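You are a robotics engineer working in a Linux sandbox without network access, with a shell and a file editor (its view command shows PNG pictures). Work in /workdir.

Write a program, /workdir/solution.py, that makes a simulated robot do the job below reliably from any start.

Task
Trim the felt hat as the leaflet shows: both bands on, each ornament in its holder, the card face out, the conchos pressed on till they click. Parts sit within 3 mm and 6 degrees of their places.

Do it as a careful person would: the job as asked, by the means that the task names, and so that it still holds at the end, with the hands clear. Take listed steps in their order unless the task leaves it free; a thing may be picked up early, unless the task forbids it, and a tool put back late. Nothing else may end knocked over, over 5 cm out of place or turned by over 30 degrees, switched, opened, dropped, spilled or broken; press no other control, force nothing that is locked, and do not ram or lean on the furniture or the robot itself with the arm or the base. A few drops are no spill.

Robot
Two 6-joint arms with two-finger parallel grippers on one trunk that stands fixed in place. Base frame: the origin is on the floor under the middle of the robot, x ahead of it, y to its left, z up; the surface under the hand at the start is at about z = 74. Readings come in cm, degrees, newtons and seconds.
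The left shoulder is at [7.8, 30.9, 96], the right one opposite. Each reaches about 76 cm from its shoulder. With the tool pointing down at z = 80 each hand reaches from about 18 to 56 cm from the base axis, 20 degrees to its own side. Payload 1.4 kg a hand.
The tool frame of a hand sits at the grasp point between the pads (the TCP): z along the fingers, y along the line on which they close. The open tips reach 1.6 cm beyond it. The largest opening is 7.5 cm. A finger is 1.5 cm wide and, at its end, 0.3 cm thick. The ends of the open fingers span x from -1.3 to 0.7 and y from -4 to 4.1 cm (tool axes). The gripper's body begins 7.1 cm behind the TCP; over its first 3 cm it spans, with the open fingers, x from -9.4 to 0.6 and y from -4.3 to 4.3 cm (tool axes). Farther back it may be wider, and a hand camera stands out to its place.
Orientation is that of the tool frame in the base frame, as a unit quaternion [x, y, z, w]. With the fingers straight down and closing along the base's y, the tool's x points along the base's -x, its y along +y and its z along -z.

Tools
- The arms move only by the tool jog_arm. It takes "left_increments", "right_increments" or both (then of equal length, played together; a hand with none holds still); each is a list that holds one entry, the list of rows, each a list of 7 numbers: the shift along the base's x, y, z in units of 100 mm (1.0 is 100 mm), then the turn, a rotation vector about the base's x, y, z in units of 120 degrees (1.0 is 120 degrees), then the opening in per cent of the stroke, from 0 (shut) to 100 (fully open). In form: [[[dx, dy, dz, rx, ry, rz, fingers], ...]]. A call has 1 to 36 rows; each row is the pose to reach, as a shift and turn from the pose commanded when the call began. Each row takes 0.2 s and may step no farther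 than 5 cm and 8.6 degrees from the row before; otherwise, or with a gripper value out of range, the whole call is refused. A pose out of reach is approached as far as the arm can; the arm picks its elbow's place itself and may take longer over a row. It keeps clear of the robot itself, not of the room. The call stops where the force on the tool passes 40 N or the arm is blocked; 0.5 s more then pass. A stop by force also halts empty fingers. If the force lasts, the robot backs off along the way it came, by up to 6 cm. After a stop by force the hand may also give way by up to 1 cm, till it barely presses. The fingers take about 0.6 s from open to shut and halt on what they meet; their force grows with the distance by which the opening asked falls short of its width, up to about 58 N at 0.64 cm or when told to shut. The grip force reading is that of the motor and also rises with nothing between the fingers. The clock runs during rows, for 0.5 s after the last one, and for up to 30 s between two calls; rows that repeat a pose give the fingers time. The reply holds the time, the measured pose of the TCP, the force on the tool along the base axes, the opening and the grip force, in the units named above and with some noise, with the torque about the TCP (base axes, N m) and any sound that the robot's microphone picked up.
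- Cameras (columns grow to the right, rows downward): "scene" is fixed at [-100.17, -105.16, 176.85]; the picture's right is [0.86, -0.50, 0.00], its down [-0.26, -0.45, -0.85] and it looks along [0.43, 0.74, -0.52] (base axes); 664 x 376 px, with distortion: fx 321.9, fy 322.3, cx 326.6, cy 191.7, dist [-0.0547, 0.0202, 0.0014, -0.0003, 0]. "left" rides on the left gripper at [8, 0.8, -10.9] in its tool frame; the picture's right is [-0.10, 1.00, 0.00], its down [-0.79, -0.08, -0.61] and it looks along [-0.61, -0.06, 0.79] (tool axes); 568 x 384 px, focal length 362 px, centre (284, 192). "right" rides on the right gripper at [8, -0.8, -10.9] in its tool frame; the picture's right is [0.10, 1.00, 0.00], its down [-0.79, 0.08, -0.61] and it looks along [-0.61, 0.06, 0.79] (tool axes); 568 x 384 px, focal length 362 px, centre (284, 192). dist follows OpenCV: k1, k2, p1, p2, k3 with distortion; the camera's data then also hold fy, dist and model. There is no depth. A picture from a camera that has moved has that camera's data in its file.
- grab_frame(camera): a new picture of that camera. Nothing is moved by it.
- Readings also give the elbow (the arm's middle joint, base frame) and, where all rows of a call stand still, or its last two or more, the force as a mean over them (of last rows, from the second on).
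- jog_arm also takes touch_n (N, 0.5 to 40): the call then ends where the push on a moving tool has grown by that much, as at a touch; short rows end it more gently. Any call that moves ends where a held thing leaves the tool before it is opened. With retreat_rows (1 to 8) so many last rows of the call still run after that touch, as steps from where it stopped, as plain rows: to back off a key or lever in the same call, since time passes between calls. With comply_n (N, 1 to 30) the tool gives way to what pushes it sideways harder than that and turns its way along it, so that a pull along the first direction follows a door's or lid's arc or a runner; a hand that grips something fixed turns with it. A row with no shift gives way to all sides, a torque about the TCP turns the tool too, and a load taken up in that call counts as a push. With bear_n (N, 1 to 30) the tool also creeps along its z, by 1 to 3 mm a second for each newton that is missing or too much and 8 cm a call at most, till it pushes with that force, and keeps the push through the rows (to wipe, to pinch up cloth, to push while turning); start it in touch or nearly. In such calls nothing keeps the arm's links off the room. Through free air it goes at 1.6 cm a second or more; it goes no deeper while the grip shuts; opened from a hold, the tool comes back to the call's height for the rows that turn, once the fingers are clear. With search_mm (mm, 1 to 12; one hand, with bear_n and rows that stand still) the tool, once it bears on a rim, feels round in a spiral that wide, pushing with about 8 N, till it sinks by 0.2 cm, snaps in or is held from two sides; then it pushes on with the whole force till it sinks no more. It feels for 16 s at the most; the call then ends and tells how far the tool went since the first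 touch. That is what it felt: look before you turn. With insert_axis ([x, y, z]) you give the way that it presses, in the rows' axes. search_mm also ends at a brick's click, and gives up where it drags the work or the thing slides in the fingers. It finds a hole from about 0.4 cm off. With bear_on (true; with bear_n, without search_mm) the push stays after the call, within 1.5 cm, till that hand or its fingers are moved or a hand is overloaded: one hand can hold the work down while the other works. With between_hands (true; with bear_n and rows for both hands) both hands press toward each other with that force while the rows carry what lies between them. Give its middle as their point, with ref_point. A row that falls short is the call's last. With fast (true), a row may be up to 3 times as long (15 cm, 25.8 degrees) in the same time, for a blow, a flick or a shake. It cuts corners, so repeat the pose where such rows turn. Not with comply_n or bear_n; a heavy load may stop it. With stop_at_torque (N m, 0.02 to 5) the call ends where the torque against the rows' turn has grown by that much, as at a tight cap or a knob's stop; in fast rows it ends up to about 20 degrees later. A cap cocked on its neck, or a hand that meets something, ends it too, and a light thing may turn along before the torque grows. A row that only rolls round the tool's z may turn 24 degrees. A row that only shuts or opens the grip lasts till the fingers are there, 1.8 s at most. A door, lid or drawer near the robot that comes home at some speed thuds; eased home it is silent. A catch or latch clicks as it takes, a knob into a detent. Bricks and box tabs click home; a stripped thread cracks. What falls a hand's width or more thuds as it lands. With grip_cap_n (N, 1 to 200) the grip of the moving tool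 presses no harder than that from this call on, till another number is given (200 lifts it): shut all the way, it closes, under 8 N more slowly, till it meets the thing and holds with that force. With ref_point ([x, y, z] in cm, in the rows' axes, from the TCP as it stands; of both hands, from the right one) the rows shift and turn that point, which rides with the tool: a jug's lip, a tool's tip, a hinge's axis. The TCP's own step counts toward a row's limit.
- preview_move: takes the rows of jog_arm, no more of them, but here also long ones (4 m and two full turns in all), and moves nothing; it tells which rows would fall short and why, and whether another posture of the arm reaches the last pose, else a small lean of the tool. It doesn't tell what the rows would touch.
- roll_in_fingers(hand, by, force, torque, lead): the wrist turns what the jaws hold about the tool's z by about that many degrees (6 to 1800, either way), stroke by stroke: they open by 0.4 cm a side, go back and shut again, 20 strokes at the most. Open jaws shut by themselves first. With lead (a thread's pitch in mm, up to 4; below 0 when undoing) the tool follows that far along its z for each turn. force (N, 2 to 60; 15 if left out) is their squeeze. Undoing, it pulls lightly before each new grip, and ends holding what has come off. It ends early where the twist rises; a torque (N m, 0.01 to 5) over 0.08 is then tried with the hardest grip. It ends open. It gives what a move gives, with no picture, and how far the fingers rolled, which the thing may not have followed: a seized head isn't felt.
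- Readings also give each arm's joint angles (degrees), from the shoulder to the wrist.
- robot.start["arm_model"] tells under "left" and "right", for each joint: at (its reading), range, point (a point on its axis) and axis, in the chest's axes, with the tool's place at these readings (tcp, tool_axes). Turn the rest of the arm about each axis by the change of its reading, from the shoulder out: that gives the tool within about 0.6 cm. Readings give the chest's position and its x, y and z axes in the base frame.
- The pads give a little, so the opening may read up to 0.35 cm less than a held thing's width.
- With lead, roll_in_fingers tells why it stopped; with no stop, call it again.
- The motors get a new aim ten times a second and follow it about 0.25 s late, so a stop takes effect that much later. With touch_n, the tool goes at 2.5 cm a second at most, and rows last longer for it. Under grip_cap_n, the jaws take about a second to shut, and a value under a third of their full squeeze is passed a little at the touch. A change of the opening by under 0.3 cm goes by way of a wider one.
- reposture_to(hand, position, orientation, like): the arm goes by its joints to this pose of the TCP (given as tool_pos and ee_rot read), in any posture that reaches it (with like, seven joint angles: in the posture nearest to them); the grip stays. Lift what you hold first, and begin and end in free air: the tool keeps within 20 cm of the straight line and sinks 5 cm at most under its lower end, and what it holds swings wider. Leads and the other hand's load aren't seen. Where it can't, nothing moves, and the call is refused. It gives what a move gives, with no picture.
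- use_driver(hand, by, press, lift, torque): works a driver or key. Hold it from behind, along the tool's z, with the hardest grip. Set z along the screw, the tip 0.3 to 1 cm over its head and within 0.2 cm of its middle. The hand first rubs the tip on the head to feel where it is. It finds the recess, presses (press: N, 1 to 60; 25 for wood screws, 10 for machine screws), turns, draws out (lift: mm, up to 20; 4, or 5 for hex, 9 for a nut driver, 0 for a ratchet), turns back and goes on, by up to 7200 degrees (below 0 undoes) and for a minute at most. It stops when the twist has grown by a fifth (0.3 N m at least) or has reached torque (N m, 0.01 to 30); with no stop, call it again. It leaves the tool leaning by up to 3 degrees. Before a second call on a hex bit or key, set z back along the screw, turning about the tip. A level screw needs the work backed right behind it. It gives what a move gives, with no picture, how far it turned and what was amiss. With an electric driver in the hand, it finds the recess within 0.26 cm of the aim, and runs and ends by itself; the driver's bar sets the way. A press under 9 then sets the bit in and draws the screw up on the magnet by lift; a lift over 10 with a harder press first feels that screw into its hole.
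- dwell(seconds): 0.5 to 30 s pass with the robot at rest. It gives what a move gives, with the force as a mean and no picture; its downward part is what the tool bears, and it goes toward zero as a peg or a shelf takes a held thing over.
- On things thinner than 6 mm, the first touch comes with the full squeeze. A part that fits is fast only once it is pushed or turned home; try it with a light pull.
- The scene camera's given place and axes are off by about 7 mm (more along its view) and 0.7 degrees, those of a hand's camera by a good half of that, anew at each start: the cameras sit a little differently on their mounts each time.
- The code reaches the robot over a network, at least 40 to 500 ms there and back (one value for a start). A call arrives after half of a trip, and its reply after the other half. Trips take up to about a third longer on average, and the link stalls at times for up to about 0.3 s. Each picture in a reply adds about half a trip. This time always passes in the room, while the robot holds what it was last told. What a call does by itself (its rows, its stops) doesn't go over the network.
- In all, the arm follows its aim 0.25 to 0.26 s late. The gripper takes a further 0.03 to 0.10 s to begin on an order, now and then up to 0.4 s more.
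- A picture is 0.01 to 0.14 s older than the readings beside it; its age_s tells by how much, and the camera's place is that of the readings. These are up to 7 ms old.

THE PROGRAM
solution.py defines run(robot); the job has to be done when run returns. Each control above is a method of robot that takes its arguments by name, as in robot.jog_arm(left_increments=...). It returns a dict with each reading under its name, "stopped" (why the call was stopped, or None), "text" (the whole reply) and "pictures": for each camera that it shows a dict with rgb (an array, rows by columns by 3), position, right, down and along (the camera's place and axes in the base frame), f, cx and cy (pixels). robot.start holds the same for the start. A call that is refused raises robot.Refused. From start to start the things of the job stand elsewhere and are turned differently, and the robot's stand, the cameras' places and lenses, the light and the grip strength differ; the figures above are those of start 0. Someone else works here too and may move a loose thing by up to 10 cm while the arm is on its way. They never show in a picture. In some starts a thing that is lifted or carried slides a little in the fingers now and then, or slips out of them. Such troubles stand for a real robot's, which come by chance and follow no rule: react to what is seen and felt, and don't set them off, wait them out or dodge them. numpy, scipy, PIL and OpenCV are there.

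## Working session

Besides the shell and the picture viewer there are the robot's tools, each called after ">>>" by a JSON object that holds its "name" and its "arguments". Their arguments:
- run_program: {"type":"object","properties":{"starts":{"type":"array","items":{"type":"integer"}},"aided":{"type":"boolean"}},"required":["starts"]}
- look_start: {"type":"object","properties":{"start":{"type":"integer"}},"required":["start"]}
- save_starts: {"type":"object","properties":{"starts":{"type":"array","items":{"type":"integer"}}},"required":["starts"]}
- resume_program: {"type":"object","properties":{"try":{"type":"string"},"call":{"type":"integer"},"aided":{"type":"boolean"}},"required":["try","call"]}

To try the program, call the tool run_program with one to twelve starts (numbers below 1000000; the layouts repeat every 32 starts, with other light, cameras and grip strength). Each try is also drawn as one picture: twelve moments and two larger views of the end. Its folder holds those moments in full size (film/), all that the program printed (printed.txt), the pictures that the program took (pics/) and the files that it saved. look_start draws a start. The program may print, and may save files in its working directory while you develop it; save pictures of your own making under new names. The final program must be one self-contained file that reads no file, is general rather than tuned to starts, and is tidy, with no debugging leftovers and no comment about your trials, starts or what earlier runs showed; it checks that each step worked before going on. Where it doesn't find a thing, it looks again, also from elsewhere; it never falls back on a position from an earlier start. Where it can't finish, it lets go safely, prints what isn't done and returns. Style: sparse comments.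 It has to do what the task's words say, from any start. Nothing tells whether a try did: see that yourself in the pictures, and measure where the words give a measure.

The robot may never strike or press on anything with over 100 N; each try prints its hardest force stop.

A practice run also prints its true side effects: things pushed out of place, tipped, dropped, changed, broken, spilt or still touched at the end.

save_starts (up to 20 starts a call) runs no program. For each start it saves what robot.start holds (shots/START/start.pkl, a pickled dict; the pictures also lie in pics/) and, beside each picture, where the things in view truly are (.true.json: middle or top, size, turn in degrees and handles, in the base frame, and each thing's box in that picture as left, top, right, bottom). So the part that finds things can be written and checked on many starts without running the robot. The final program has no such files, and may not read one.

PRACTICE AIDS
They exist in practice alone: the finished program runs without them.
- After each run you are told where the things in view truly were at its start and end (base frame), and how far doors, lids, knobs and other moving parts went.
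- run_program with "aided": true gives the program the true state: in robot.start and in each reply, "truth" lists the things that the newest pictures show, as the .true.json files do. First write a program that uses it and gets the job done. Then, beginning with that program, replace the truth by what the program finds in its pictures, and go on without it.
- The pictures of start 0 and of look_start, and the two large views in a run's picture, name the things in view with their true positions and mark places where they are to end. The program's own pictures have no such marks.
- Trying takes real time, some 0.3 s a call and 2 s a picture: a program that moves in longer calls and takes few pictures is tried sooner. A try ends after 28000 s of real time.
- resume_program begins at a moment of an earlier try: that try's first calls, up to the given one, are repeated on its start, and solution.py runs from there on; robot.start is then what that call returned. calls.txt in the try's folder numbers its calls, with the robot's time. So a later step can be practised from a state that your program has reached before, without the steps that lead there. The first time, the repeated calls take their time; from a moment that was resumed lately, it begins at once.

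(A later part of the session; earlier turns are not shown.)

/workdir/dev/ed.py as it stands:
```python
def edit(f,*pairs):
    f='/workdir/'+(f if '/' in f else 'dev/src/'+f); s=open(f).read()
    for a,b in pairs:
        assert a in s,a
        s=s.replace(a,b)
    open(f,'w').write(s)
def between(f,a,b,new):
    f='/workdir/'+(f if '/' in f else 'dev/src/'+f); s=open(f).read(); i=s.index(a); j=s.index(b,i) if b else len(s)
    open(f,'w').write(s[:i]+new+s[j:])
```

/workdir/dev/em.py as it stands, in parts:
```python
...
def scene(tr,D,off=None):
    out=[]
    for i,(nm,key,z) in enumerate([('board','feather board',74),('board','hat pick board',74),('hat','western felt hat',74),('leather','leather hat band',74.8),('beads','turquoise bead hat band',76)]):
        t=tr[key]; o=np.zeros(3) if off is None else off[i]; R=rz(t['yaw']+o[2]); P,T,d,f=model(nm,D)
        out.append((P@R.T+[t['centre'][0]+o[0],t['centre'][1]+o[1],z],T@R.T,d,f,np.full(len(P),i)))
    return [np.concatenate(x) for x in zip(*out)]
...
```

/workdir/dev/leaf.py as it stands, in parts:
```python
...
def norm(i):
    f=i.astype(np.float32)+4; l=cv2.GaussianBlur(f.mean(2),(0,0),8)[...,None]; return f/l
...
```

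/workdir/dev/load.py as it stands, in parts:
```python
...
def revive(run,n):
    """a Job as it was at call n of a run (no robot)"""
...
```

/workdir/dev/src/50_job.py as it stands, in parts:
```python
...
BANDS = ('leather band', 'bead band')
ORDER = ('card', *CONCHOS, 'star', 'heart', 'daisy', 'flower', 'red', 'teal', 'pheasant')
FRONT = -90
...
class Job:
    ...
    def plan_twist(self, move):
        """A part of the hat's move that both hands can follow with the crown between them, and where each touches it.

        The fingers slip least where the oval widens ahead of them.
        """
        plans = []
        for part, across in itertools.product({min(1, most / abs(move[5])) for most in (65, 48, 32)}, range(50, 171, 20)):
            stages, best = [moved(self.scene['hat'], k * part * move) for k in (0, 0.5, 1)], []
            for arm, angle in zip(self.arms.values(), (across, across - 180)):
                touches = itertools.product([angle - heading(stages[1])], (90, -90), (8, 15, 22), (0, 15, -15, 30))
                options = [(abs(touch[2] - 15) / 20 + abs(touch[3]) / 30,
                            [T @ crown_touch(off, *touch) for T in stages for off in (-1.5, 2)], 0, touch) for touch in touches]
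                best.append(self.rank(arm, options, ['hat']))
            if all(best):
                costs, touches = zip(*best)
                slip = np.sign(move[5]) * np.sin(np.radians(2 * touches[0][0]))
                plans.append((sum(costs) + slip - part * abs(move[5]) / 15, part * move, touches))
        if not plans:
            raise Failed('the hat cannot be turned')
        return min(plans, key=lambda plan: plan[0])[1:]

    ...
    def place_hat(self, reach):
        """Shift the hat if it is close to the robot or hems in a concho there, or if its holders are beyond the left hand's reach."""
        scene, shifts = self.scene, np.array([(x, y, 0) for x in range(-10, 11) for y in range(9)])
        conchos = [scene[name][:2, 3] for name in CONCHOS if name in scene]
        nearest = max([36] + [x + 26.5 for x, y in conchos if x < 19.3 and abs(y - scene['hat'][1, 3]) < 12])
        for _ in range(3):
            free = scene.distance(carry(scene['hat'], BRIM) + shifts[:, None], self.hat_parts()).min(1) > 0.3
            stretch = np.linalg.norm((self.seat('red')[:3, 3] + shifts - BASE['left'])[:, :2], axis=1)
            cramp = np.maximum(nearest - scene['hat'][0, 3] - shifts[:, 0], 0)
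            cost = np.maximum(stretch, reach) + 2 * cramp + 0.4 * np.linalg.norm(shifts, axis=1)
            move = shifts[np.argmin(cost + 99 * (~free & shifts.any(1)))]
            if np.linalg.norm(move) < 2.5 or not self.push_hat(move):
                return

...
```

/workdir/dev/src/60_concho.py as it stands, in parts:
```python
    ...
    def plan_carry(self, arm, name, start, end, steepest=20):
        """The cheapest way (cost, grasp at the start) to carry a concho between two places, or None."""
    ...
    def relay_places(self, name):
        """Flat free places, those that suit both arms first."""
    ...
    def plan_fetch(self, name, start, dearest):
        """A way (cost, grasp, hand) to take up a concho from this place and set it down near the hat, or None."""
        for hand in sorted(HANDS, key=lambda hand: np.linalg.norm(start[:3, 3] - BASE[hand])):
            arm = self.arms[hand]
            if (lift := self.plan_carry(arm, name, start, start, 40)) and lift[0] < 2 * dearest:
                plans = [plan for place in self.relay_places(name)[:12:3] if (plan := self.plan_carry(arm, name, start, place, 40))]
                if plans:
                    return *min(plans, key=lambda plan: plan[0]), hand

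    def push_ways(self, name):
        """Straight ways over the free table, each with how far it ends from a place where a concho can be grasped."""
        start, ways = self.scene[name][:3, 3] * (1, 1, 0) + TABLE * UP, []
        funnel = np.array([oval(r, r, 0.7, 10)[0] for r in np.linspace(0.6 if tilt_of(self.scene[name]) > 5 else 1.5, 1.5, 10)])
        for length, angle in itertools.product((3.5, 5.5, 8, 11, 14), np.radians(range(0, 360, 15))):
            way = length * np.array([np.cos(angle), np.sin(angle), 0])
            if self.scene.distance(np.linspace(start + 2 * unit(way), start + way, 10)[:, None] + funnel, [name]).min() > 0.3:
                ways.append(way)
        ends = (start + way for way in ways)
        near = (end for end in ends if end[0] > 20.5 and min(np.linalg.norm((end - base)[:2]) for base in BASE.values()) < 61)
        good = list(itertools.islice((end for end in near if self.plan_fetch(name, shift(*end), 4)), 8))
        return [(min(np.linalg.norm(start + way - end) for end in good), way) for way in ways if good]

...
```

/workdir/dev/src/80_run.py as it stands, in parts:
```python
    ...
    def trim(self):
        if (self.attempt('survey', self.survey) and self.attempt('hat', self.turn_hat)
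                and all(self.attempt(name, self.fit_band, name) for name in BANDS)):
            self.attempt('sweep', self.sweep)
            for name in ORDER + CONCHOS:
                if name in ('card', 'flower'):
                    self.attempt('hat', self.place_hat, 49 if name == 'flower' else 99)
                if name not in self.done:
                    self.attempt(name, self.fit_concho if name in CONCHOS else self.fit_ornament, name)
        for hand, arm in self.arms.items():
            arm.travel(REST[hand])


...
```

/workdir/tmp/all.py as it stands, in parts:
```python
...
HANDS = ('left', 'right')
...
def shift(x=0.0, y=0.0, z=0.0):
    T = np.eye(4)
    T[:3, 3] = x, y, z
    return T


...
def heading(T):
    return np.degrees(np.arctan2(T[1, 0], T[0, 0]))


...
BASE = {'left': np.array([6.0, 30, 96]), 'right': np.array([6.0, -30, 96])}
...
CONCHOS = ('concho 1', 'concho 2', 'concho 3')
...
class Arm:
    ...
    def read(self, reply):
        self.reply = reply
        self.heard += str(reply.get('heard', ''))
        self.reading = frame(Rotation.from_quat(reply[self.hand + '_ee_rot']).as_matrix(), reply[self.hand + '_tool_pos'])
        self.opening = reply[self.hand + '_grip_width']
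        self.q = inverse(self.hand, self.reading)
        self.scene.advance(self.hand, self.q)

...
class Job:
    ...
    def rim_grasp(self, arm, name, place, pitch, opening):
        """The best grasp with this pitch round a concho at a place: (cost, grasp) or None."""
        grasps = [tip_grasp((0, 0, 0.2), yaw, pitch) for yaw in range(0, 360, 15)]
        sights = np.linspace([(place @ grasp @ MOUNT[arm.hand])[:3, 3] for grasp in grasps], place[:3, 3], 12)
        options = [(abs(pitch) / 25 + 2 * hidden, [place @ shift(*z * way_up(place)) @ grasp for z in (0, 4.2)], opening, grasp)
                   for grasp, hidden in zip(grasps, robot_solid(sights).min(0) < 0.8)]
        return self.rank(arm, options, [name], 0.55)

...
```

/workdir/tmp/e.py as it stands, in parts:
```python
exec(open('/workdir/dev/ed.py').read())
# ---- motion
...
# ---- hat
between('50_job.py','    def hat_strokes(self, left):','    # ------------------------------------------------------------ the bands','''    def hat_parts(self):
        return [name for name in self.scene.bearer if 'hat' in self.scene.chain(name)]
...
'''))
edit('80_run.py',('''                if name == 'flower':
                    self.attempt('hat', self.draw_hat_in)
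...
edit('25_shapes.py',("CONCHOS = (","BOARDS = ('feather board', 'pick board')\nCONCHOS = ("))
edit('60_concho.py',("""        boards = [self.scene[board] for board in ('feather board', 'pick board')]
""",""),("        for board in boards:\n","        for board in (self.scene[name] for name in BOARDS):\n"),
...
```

```bash
cd /workdir && grep -n -i -B1 -A12 "leaflet" dev/src/20_models.py dev/src/25_shapes.py | head -90; grep -n -A22 "def distance" dev/src/35_scene.py; grep -n -A10 "def robot_solid" dev/src/*.py
```

```text
dev/src/20_models.py-179-
dev/src/20_models.py:180:def leaflet_edges():
dev/src/20_models.py-181-    return edge(*line([(-21, -2, 21), (-21, -9.6, 0.1), (21, -9.6, 0.1), (21, -2, 21)], 30), 'paper', 'ground', (0, -1, 0.3))
dev/src/20_models.py-182-
dev/src/20_models.py-183-
dev/src/20_models.py-184-def finger_edges(opening):
dev/src/20_models.py-185-    outline = [(0.79, 0.16, 1.16), (0.81, 0.62, -1.5), (0.84, 2.06, -5)]
dev/src/20_models.py-186-    back = [(-3.48, 0, -2.5), (-0.39, -0.15, 0.96), (0.79, -0.11, 1.16)]
dev/src/20_models.py-187-    rows = []
dev/src/20_models.py-188-    for side in (1, -1):
dev/src/20_models.py-189-        for points, n in ((outline, 10), ([back[2], outline[0]], 3), (back, 6))[:3 if opening > 5 else 2]:
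dev/src/20_models.py-190-            points = (np.array(points) + (0, opening / 2, 0)) * (1, side, 1)
dev/src/20_models.py-191-            rows.append(edge(*line(points[::-side], n), 'finger', 'felt'))
dev/src/20_models.py-192-    return np.vstack(rows)
--
dev/src/25_shapes.py-53-
dev/src/25_shapes.py:54:def leaflet_solid(P):
dev/src/25_shapes.py-55-    lean = (np.abs(P[..., 1]) - 9.7) * 0.94 + P[..., 2] * 0.34
dev/src/25_shapes.py-56-    return np.maximum(np.maximum(lean, np.abs(P[..., 0]) - 21), P[..., 2] - 26.5)
dev/src/25_shapes.py-57-
dev/src/25_shapes.py-58-
dev/src/25_shapes.py-59-def robot_solid(P):
dev/src/25_shapes.py-60-    """The platform and the shoulders."""
dev/src/25_shapes.py-61-    shoulders = slab(np.hypot(P[..., 0] - 6, np.abs(P[..., 1]) - 30) - 7, P, 0, 104)
dev/src/25_shapes.py-62-    return np.minimum(box(P, (-30, -38, 79.6), (15, 38, 87.5)), shoulders)
dev/src/25_shapes.py-63-
dev/src/25_shapes.py-64-
dev/src/25_shapes.py-65-class Kind:
dev/src/25_shapes.py-66-    """A thing's edges, its solid, balls that stand for it while it is carried, and the edge points that prove it."""
--
dev/src/25_shapes.py-92-    'pick board': Kind(board_edges(3.02), pick_board_solid),
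dev/src/25_shapes.py:93:    'leaflet': Kind(leaflet_edges(), leaflet_solid, enough=25),
dev/src/25_shapes.py-94-    'card': ornament([card_edges()], 0, 1.9, 0.05, 6),
dev/src/25_shapes.py-95-    'flower': ornament([ball((0, 0, 10), 1.08, 'flower', 10), stem(8.8)], 9, 1.05, 1.05, 11),
dev/src/25_shapes.py-96-    **{name: ornament([feather_edges(name, length)], 4.2, 1.2, 0.1, length) for name, length in FEATHERS.items()},
dev/src/25_shapes.py-97-    **{name: ornament([plate(outline, 0.28, name, 2), stem(5.5)], 5.7, 1.05, 0.3, outline[:, 1].max())
dev/src/25_shapes.py-98-       for name, outline in PICKS.items()},
dev/src/25_shapes.py-99-    **{name: Kind(concho_edges(), concho_solid, oval(0.8, 0.8, 0.4, 6)[0], 0.4, 10)
dev/src/25_shapes.py-100-       for name in CONCHOS}}
dev/src/25_shapes.py-101-RACKS = {'red': ('feather board', -8.7), 'pheasant': ('feather board', -2.9), 'flower': ('feather board', 2.9),
dev/src/25_shapes.py-102-         'teal': ('feather board', 8.7), 'card': ('pick board', -8.7), 'heart': ('pick board', -2.9),
dev/src/25_shapes.py-103-         'daisy': ('pick board', 2.9), 'star': ('pick board', 8.7)}
dev/src/25_shapes.py-104-SEATS = {'leather band': ('hat', shift(z=0.47)), 'bead band': ('hat', shift(z=3.72)),
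dev/src/25_shapes.py-105-         'card': ('leather band', POCKET @ shift(z=0.25)),
103:    def distance(self, P, skip=(), within=4, held=False, berth=0.7):
104-        """Signed distance to the room and the things, with or without those in the hands; true only up to within."""
105-        d = np.minimum(P[..., 2] - TABLE, robot_solid(P) - berth)
106-        for name, bearer in self.bearer.items():
107-            if (held or bearer not in HANDS) and name not in skip:
108-                kind, Q = KINDS[name], carry(inv(self[name]), P)
109-                near = ((Q - kind.middle) ** 2).sum(-1) < (kind.extent + within) ** 2
110-                if near.any():
111-                    d[near] = np.minimum(d[near], kind.solid(Q[near]))
112-        return d
113-
114-    def clear_line(self, eye, target, skip=(), margin=0.1):
115-        return self.distance(target + unit(eye - target) * np.geomspace(0.6, 14, 24)[:, None], skip).min() > margin
116-
117-    def eye(self, name, hand):
118-        return self.value[hand, 'mount'] if name == 'fingers' else inv(self[name]) @ self.camera(hand)
119-
120-    def sensitivity(self, keys, view):
121-        """How the state moves a thing, in its own frame, relative to the pose that view() gives in that frame."""
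122-        before, A = view(), np.zeros((6, len(self.cov)))
123-        for key in set(keys):
124-            value = self.value[key]
125-            for k in range(6):
dev/src/25_shapes.py:59:def robot_solid(P):
dev/src/25_shapes.py-60-    """The platform and the shoulders."""
dev/src/25_shapes.py-61-    shoulders = slab(np.hypot(P[..., 0] - 6, np.abs(P[..., 1]) - 30) - 7, P, 0, 104)
dev/src/25_shapes.py-62-    return np.minimum(box(P, (-30, -38, 79.6), (15, 38, 87.5)), shoulders)
dev/src/25_shapes.py-63-
dev/src/25_shapes.py-64-
dev/src/25_shapes.py-65-class Kind:
dev/src/25_shapes.py-66-    """A thing's edges, its solid, balls that stand for it while it is carried, and the edge points that prove it."""
dev/src/25_shapes.py-67-
dev/src/25_shapes.py-68-    def __init__(self, edges, solid, points=((0, 0, 0),), radius=0.2, enough=40):
dev/src/25_shapes.py-69-        self.edges, self.solid, self.enough = edges, solid, enough
```

```bash
cd /workdir && grep -n -E "leaflet|concho 3|FAILED|push hat" runs/044_start329/trace.txt | cut -c1-200 | head -50; ls runs/044_start329/ runs/044_start329/film
```

```text
6:[25 103s] leaflet ([67.54 -8.03 74.  ] -91.68)
137:[300 626s] inspect concho 3 ((31 0)) [17.38 -8.28 74.  ] ([17.6 -8.2 74.5] 0)
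138:[300 626s] plan drag concho 3 left (9.34) [0.  3.5 0. ] 0 (-90 -18 (0 0))
139:[306 668s] over concho 3 concho  0/32 [17.38 -8.28 74.  ] [ 17.49 -10.46  76.27] ([17.6 -8.2 74.5] 0)
140:[306 668s] FAILED concho 3 the concho 3 is not where it was
141:[313 689s] inspect concho 3 ((30 0)) [17.46 -8.37 74.  ] ([17.6 -8.2 74.5] 0)
142:[313 689s] plan drag concho 3 left (9.96) [0.  3.5 0. ] 0 (-90 -18 (0 0))
143:[319 736s] over concho 3 concho  0/36 [17.46 -8.37 74.  ] [ 17.62 -10.58  76.1 ] ([17.6 -8.2 74.5] 0)
144:[319 736s] FAILED concho 3 the concho 3 is not where it was
145:[327 761s] inspect concho 3 ((41 0) (44 0)) [17.43 -8.63 74.  ] ([17.6 -8.2 74.5] 0)
146:[327 761s] plan drag concho 3 left (9.76) [-0.  -3.5  0. ] 0 (90 -18 (0 0.00))
147:[333 809s] over concho 3 concho  0/26 [17.43 -8.63 74.  ] [17.54 -6.58 76.37] ([17.6 -8.2 74.5] 0)
148:[333 809s] FAILED concho 3 the concho 3 is not where it was
149:[340 836s] inspect concho 3 ((43 0) (44 0)) [17.39 -8.63 74.  ] ([17.6 -8.2 74.5] 0)
150:[340 836s] plan drag concho 3 left (10.16) [-0.  -3.5  0. ] -12 (90 -18 (-12 -12))
151:[346 885s] over concho 3 concho  0/24 [17.39 -8.63 74.  ] [17.36 -6.38 76.11] ([17.6 -8.2 74.5] 0)
152:[346 885s] FAILED concho 3 the concho 3 is not where it was
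153:[353 912s] inspect concho 3 ((27 0)) [17.21 -8.45 74.  ] ([17.6 -8.2 74.5] 0)
154:[353 912s] plan drag concho 3 left (9.28) [-0.  -3.5  0. ] 0 (90 -18 (0 0.00))
155:[361 963s] over concho 3 concho  0/10 [17.21 -8.45 74.  ] [17.2  -6.32 76.22] ([17.6 -8.2 74.5] 0)
156:[364 966s] over concho 3 concho  0/8 [17.21 -8.45 74.  ] [17.32 -6.41 75.39] ([17.6 -8.2 74.5] 0)
157:[367 968s] over concho 3  [17.21 -8.45 74.  ] [17.2  -6.26 74.47] ([17.6 -8.2 74.5] 0)
158:[375 1000s] inspect concho 3 ((27 0)) [ 17.3  -10.27  74.  ] ([ 17.5 -10.   74.5] 0)
159:[375 1000s] plan drag concho 3 left (9.53) [-0.  -3.5  0. ] 0 (90 -18 (0 0))
160:[380 1048s] over concho 3 concho  0/21 [ 17.3  -10.27  74.  ] [17.34 -8.06 76.1 ] ([ 17.5 -10.   74.5] 0)
161:[380 1048s] FAILED concho 3 the concho 3 is not where it was
326:[697 1555s] inspect concho 3 ((32 0)) [ 17.38 -10.14  74.  ] ([ 17.5 -10.   74.5] 0)
327:[697 1555s] plan drag concho 3 left (10.22) [0.  3.5 0. ] 0 (-90 -18 (0 0))
328:[702 1605s] over concho 3 concho  0/20 [ 17.38 -10.14  74.  ] [ 17.46 -12.3   75.96] ([ 17.5 -10.   74.5] 0)
329:[702 1605s] FAILED concho 3 the concho 3 is not where it was
330:[710 1629s] inspect concho 3 ((33 0)) [ 17.33 -10.18  74.  ] ([ 17.5 -10.   74.5] 0)
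331:[710 1629s] plan drag concho 3 left (10.38) [0.  3.5 0. ] 0 (-90 -18 (0 0.00))
332:[712 1666s] FAILED concho 3 there is no free way
333:[717 1685s] inspect concho 3 ((44 0) (45 0)) [ 17.35 -10.45  74.  ] ([ 17.5 -10.   74.5] 0)
334:[717 1685s] plan drag concho 3 left (10.37) [0.  3.5 0. ] 0 (-90 -18 (0 0.00))
335:[723 1736s] over concho 3 concho  0/20 [ 17.35 -10.45  74.  ] [ 17.36 -12.58  76.09] ([ 17.5 -10.   74.5] 0)
336:[723 1736s] FAILED concho 3 the concho 3 is not where it was
337:[731 1765s] inspect concho 3 ((44 0) (46 0)) [ 17.26 -10.43  74.  ] ([ 17.5 -10.   74.5] 0)
338:[731 1765s] plan drag concho 3 left (10.71) [0.  3.5 0. ] 0 (-90 -18 (0 0.00))
339:[737 1814s] over concho 3 concho  0/18 [ 17.26 -10.43  74.  ] [ 17.37 -12.59  76.15] ([ 17.5 -10.   74.5] 0)
340:[737 1814s] FAILED concho 3 the concho 3 is not where it was
341:[746 1846s] inspect concho 3 ((24 0)) [ 17.35 -10.38  74.  ] ([ 17.5 -10.   74.5] 0)
342:[746 1846s] plan drag concho 3 left (10.56) [0.  3.5 0. ] 0 (-90 -18 (0 0.00))
343:[751 1897s] over concho 3 concho  0/18 [ 17.35 -10.38  74.  ] [ 17.35 -12.66  76.28] ([ 17.5 -10.   74.5] 0)
344:[751 1897s] FAILED concho 3 the concho 3 is not where it was
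runs/044_start329/:
calls.txt
film
film.png
log.pkl
pics
printed.txt
solution.py
trace.txt

runs/044_start329/film:
00_0s.png
01_62s.png
02_158s.png
03_200s.png
04_285s.png
05_394s.png
06_546s.png
07_871s.png
08_1229s.png
09_1436s.png
10_1721s.png
11_1913s.png
```

```bash
cd /workdir && export OMP_NUM_THREADS=1 && cat > dev/t8.py <<'E'
import sys; sys.argv=['x','[]']
exec(open('/workdir/dev/mock.py').read())
job=revive('044_start329',300); scene=job.scene
H=scene['hat']; print(H[:3,3], [ (n,scene.bearer[n]) for n in scene.bearer])
name='concho 3'
for dx in (0,2,3):
  scene.value['hat']=shift(dx)@H
  for cx in (17.2,17.4,17.6,17.9):
    scene.value[name]=shift(cx,-8.3,74)
    out=[]
    for hand,arm in job.arms.items():
      for p in (-20,-25,-29,-33,-37,30,38):
        r=job.rim_grasp(arm,name,scene[name],p,3.9)
        if r: out.append('%s p%d y%.0f %.1f'%(hand[0],p,heading(r[1]),r[0]))
    print(dx,cx,out)
E
timeout 300 python3 dev/t8.py
```

```text
Traceback (most recent call last):
  File "/workdir/dev/t8.py", line 3, in <module>
    job=revive('044_start329',300); scene=job.scene
                                          ^^^^^^^^^
AttributeError: 'tuple' object has no attribute 'scene'
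```

```bash
cd /workdir && export OMP_NUM_THREADS=1 && cat dev/load.py | tail -40
```

```text
def shots(run):
    """the logged looks of a run: dicts with .pic (Picture), .sc (Scene without cov)"""
    L=pickle.load(open(f'/workdir/runs/{run}/log.pkl','rb'))
    grabs=[e['n'] for e in L['log'] if e['name']=='grab_frame']
    files=sorted(f for f in glob.glob(f'/workdir/runs/{run}/pics/*.png') if not os.path.basename(f).startswith('000_'))
    files.sort(key=lambda f:int(os.path.basename(f).split('_')[0])); files=dict(zip(grabs,files[-len(grabs):]))
    out=[]
    for s in L['shots']:
        f=files.get(s['n'],'/workdir/shots/0/pics/000_%s.png'%s['hand']); j=json.load(open(f[:-4]+'.json')); rgb=np.array(Image.open(f).convert('RGB'))
        k=lambda *a: next(j[x] for x in a if x in j)
        s['data']=dict(rgb=rgb,f=k('f','fx'),cx=j['cx'],cy=j['cy']); s['file']=os.path.basename(f)[:-4]
        s['pic']=Picture(s['hand'],s['data'],s['q'],s['opening']); sc=Scene(); sc.__dict__.update(s['scene']); sc.bearer=s['scene'].get('bearer',s['scene'].get('holder'))
        if 'cov' not in s['scene']: sc.cov=np.zeros((6*len(sc.slot),)*2)
        for h in HANDS:
            if (h,'stand') not in sc.slot: sc.assume((h,'stand'),np.eye(4),(.01,)*6)
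        s['sc']=sc; s['tr']={t['name']:t for t in s.get('truth') or []}; out.append(s)
    return out,L
def rectify(s,T,xr,zr,k=40,grid=True):
    """picture on the plane y=0 of frame T"""
    x,z=np.meshgrid(np.arange(xr[0],xr[1],1/k),np.arange(zr[1],zr[0],-1/k))
    u=s['pic'].project(carry(inv(s['sc'].camera(s['hand']))@T,np.stack([x,0*x,z],-1))).astype(np.float32)
    I=cv2.remap(s['data']['rgb'],u[...,0],u[...,1],cv2.INTER_CUBIC)
    if grid:
        for a in range(int(np.ceil(xr[0])),int(np.ceil(xr[1]))):
            for b in range(int(np.ceil(zr[0])),int(np.ceil(zr[1]))):
                cv2.circle(I,(int(round((a-xr[0])*k)),int(round((zr[1]-b)*k))),1,(0,255,0),-1)
        for b in range(int(np.ceil(zr[0])),int(np.ceil(zr[1]))): cv2.putText(I,str(b),(0,int((zr[1]-b)*k)+4),0,.4,(255,255,255),1)
    return I

def revive(run,n):
    """a Job as it was at call n of a run (no robot)"""
    S,L=shots(run); s=[s for s in S if s['n']<=n][-1]; k=int(run.split('start')[1])%32
    class R: start=pickle.load(open('/workdir/shots/%d/start.pkl'%(k if k!=5 else 37),'rb'))
    job=Job(R); job.scene.adopt(s['sc'].copy()); Arm.allows=lambda *a:True
    for h,a in job.arms.items():
        a.q=job.scene.joints[h]
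        a.picture=[t for t in S if t['n']<=n and t['hand']==h][-1]['pic']
    return job,S,L
trace=lambda *a:None
tc=tru=lambda *a:None
```

```bash
cd /workdir && export OMP_NUM_THREADS=1 && sed -i "s/job=revive('044_start329',300);/job=revive('044_start329',300)[0];/" dev/t8.py && timeout 300 python3 dev/t8.py
```

```text
[39.09 -9.54 74.  ] [('feather board', None), ('red', 'feather board'), ('pheasant', 'feather board'), ('flower', 'feather board'), ('teal', 'feather board'), ('leather band', 'hat'), ('pick board', None), ('card', 'leather band'), ('heart', 'pick board'), ('daisy', 'pick board'), ('star', 'pick board'), ('bead band', 'hat'), ('hat', None), ('leaflet', None), ('concho 3', None), ('concho 1', 'hat'), ('concho 2', 'hat')]
0 17.2 ['l p-25 y-150 7.9', 'r p-33 y-150 6.4']
0 17.4 ['l p-25 y-150 6.4', 'r p-33 y-150 5.6']
0 17.6 ['l p-25 y-150 6.5', 'l p-33 y-135 6.0', 'r p-29 y-150 5.8', 'r p-33 y-150 6.7']
0 17.9 ['l p-20 y-150 7.8', 'l p-25 y-150 8.2', 'l p-29 y-135 5.5', 'l p-33 y-135 5.3', 'r p-25 y-150 6.2']
2 17.2 ['l p-25 y180 3.1', 'l p-29 y-150 5.9', 'r p-29 y-165 4.1', 'r p-33 y-165 6.7']
2 17.4 ['l p-25 y180 3.2', 'l p-29 y-150 3.9', 'r p-29 y-165 5.3', 'r p-33 y-165 6.5']
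2 17.6 ['l p-25 y165 3.9', 'l p-29 y-150 4.9', 'r p-29 y-150 5.7', 'r p-33 y-150 6.3']
2 17.9 ['l p-20 y180 5.9', 'l p-25 y165 2.8', 'l p-29 y-135 5.5', 'r p-25 y-165 4.2', 'r p-29 y-150 2.9', 'r p-33 y-150 5.9']
3 17.2 ['l p-25 y-165 3.0', 'l p-29 y165 5.3', 'r p-29 y-165 4.1']
3 17.4 ['l p-25 y-165 3.0', 'l p-29 y-150 3.9', 'l p-37 y-135 5.7', 'r p-29 y-165 3.7']
3 17.6 ['l p-25 y-165 3.0', 'l p-29 y-150 3.5', 'l p-33 y-135 6.0', 'l p-37 y-135 6.8', 'r p-25 y180 8.0', 'r p-29 y-165 3.3']
3 17.9 ['l p-20 y180 5.9', 'l p-25 y165 1.4', 'l p-29 y-150 3.0', 'r p-25 y-165 3.8', 'r p-29 y-165 2.8']
```

```bash
cd /workdir && export OMP_NUM_THREADS=1 && python3 - <<'E'
exec(open('dev/ed.py').read())
between('60_concho.py','''        for hand in sorted(HANDS, key=lambda hand: np.linalg.norm(start[:3, 3] - BASE[hand])):''','''    def push_ways''',
'''        plans = []
        for hand in sorted(HANDS, key=lambda hand: np.linalg.norm(start[:3, 3] - BASE[hand])):
            arm = self.arms[hand]
            if all(plan[0] > 4 for plan in plans) and (lift := self.plan_carry(arm, name, start, start, 40)) and lift[0] < 2 * dearest:
                plans += [(*plan, hand) for end in self.relay_places(name)[:12:3] if (plan := self.plan_carry(arm, name, start, end, 40))]
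        return min(plans, key=lambda plan: plan[0], default=None)

''')
edit('50_job.py',("if np.linalg.norm(move) < 2.5 or","if np.linalg.norm(move) < (2 if nearest > 36 else 2.5) or"))
E
python3 dev/lint.py; dev/build.sh full; (timeout 400 python3 dev/mock.py "[9,1,16]" > tmp/m1.txt 2>&1 &) ; timeout 400 python3 dev/mock.py "[21,24,17]"; sleep 15; cat tmp/m1.txt
```

```text
unused def run
unused def __contains__
unused def __getitem__
long lines [] lines 2273
2399 solution.py
21 clock 1115 cpu 22 | twist 48 [[288.0, -90.0, 15.0, 0.0], [108.0, 90.0, 15.0, 30.0]], twist 44 [[182.0, -90.0, 15.0, 30.0], [2.0, 90.0, 15.0, 0.0]], leat l 0.8, bead r 0.8, card 2.3, c1 l 0.0 t0, relay 0.8, c2 l 8.5 t38, relay 0.0, c3 l 2.6 t20, relay 0.0, star 0.5, heart 0.3, daisy 0.6, flower 0.4, red 0.5, teal 0.7, pheasant 1.4
24 clock 1037 cpu 21 | leat r 0.2, bead r 0.8, card 3.1(y-0 t15 z5.2 tw0 sp0 l0), c1 l 4.6 t38, relay 0.8, c2 l 3.8 t38, relay 0.0, c3 l 8.5 t38, relay 0.0, star 4.2(y180 t20 z7.0 tw0 sp0 l0), heart 0.4, daisy 2.1, pushhat r [-3.  3.], flower 0.6, red 1.4, teal 2.6, pheasant 1.4
17 clock 918 cpu 20 | leat l 0.4, bead r 0.8, card 2.3, c1 l 0.0 t0, relay 0.8, c2 l 0.5 t0, relay 0.0, c3 r 0.0 t0, star 0.3, heart 0.0, daisy 0.1, flower 0.4, red 0.0, teal 0.1, pheasant 0.1
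9 clock 960 cpu 25 | leat r 1.2, bead r 0.8, pushhat r [ 2. -1.], card 2.9, c1 l 0.0 t0, relay 0.8, c2 l 0.0 t0, relay 0.0, c3 r 2.3 t25, relay 0.1, star 0.0, heart 0.0, daisy 0.1, flower 0.4, red 0.1, teal 0.1, pheasant 0.2
1 clock 1061 cpu 50 | leat l 0.9, bead r 0.8, card 2.3, FAILED concho 1: a concho is out of reach, DRAG c2 l 8.3 [-11.   0.] t54(90, 18, (54, 24.3)), c2 l 6.2 t38, relay 0.0, DRAG c3 l 2.3 [-8.  2.] t42(90, 0, (42, 18.900000000000002)), c3 l 3.1 t38, relay 0.8, star 0.6, heart 0.0, daisy 0.6, flower 0.4, red 0.9, teal 1.1, pheasant 1.6, DRAG c1 l 5.9 [ 1. -3.] t-12(90, 10, (-12, -12)), c1 l 1.6 t20, relay 0.8
```

```bash
cd /workdir && export OMP_NUM_THREADS=1 && python3 - <<'E'
exec(open('dev/ed.py').read())
edit('50_job.py',("ORDER = ('card', *CONCHOS, 'star', 'heart', 'daisy', 'flower', 'red', 'teal', 'pheasant')",
"STEMS = ('star', 'heart', 'daisy', 'flower', 'red', 'teal', 'pheasant')\nORDER = ('card', *CONCHOS, *STEMS)"))
edit('80_run.py',("            for name in ORDER + CONCHOS:\n","            # A concho that is hemmed in gets further turns, once the things round it are gone.\n            for name in ('card', *CONCHOS, *CONCHOS, *STEMS, *CONCHOS):\n"))
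E
grep -n "STEMS\|^TUBES" dev/src/*.py | cut -c1-150; python3 dev/lint.py; dev/build.sh full; cp -r dev/src dev/src_045; timeout 400 python3 dev/mock.py "[1]"
```

```text
dev/src/20_models.py:13:TUBES = {'pheasant': (-10.49, -2.84, -17.7), 'teal': (-8.86, -5.66, -12.6), 'red': (-6.41, -7.77, -8.3),
dev/src/50_job.py:17:STEMS = ('star', 'heart', 'daisy', 'flower', 'red', 'teal', 'pheasant')
dev/src/50_job.py:18:ORDER = ('card', *CONCHOS, *STEMS)
dev/src/80_run.py:64:            for name in ('card', *CONCHOS, *CONCHOS, *STEMS, *CONCHOS):
unused def run
unused def __contains__
unused def __getitem__
long lines [] lines 2275
2401 solution.py
1 clock 1063 cpu 51 | leat l 0.9, bead r 0.8, card 2.3, FAILED concho 1: a concho is out of reach, DRAG c2 l 8.3 [-11.   0.] t54(90, 18, (54, 24.3)), c2 l 6.2 t38, relay 0.0, DRAG c3 l 2.3 [-8.  2.] t42(90, 0, (42, 18.900000000000002)), c3 l 3.1 t38, relay 0.8, star 0.6, heart 0.0, daisy 0.6, flower 0.4, red 0.9, teal 1.1, pheasant 1.6, DRAG c1 l 5.9 [ 1. -3.] t-12(90, 10, (-12, -12)), c1 l 1.6 t20, relay 0.8
```

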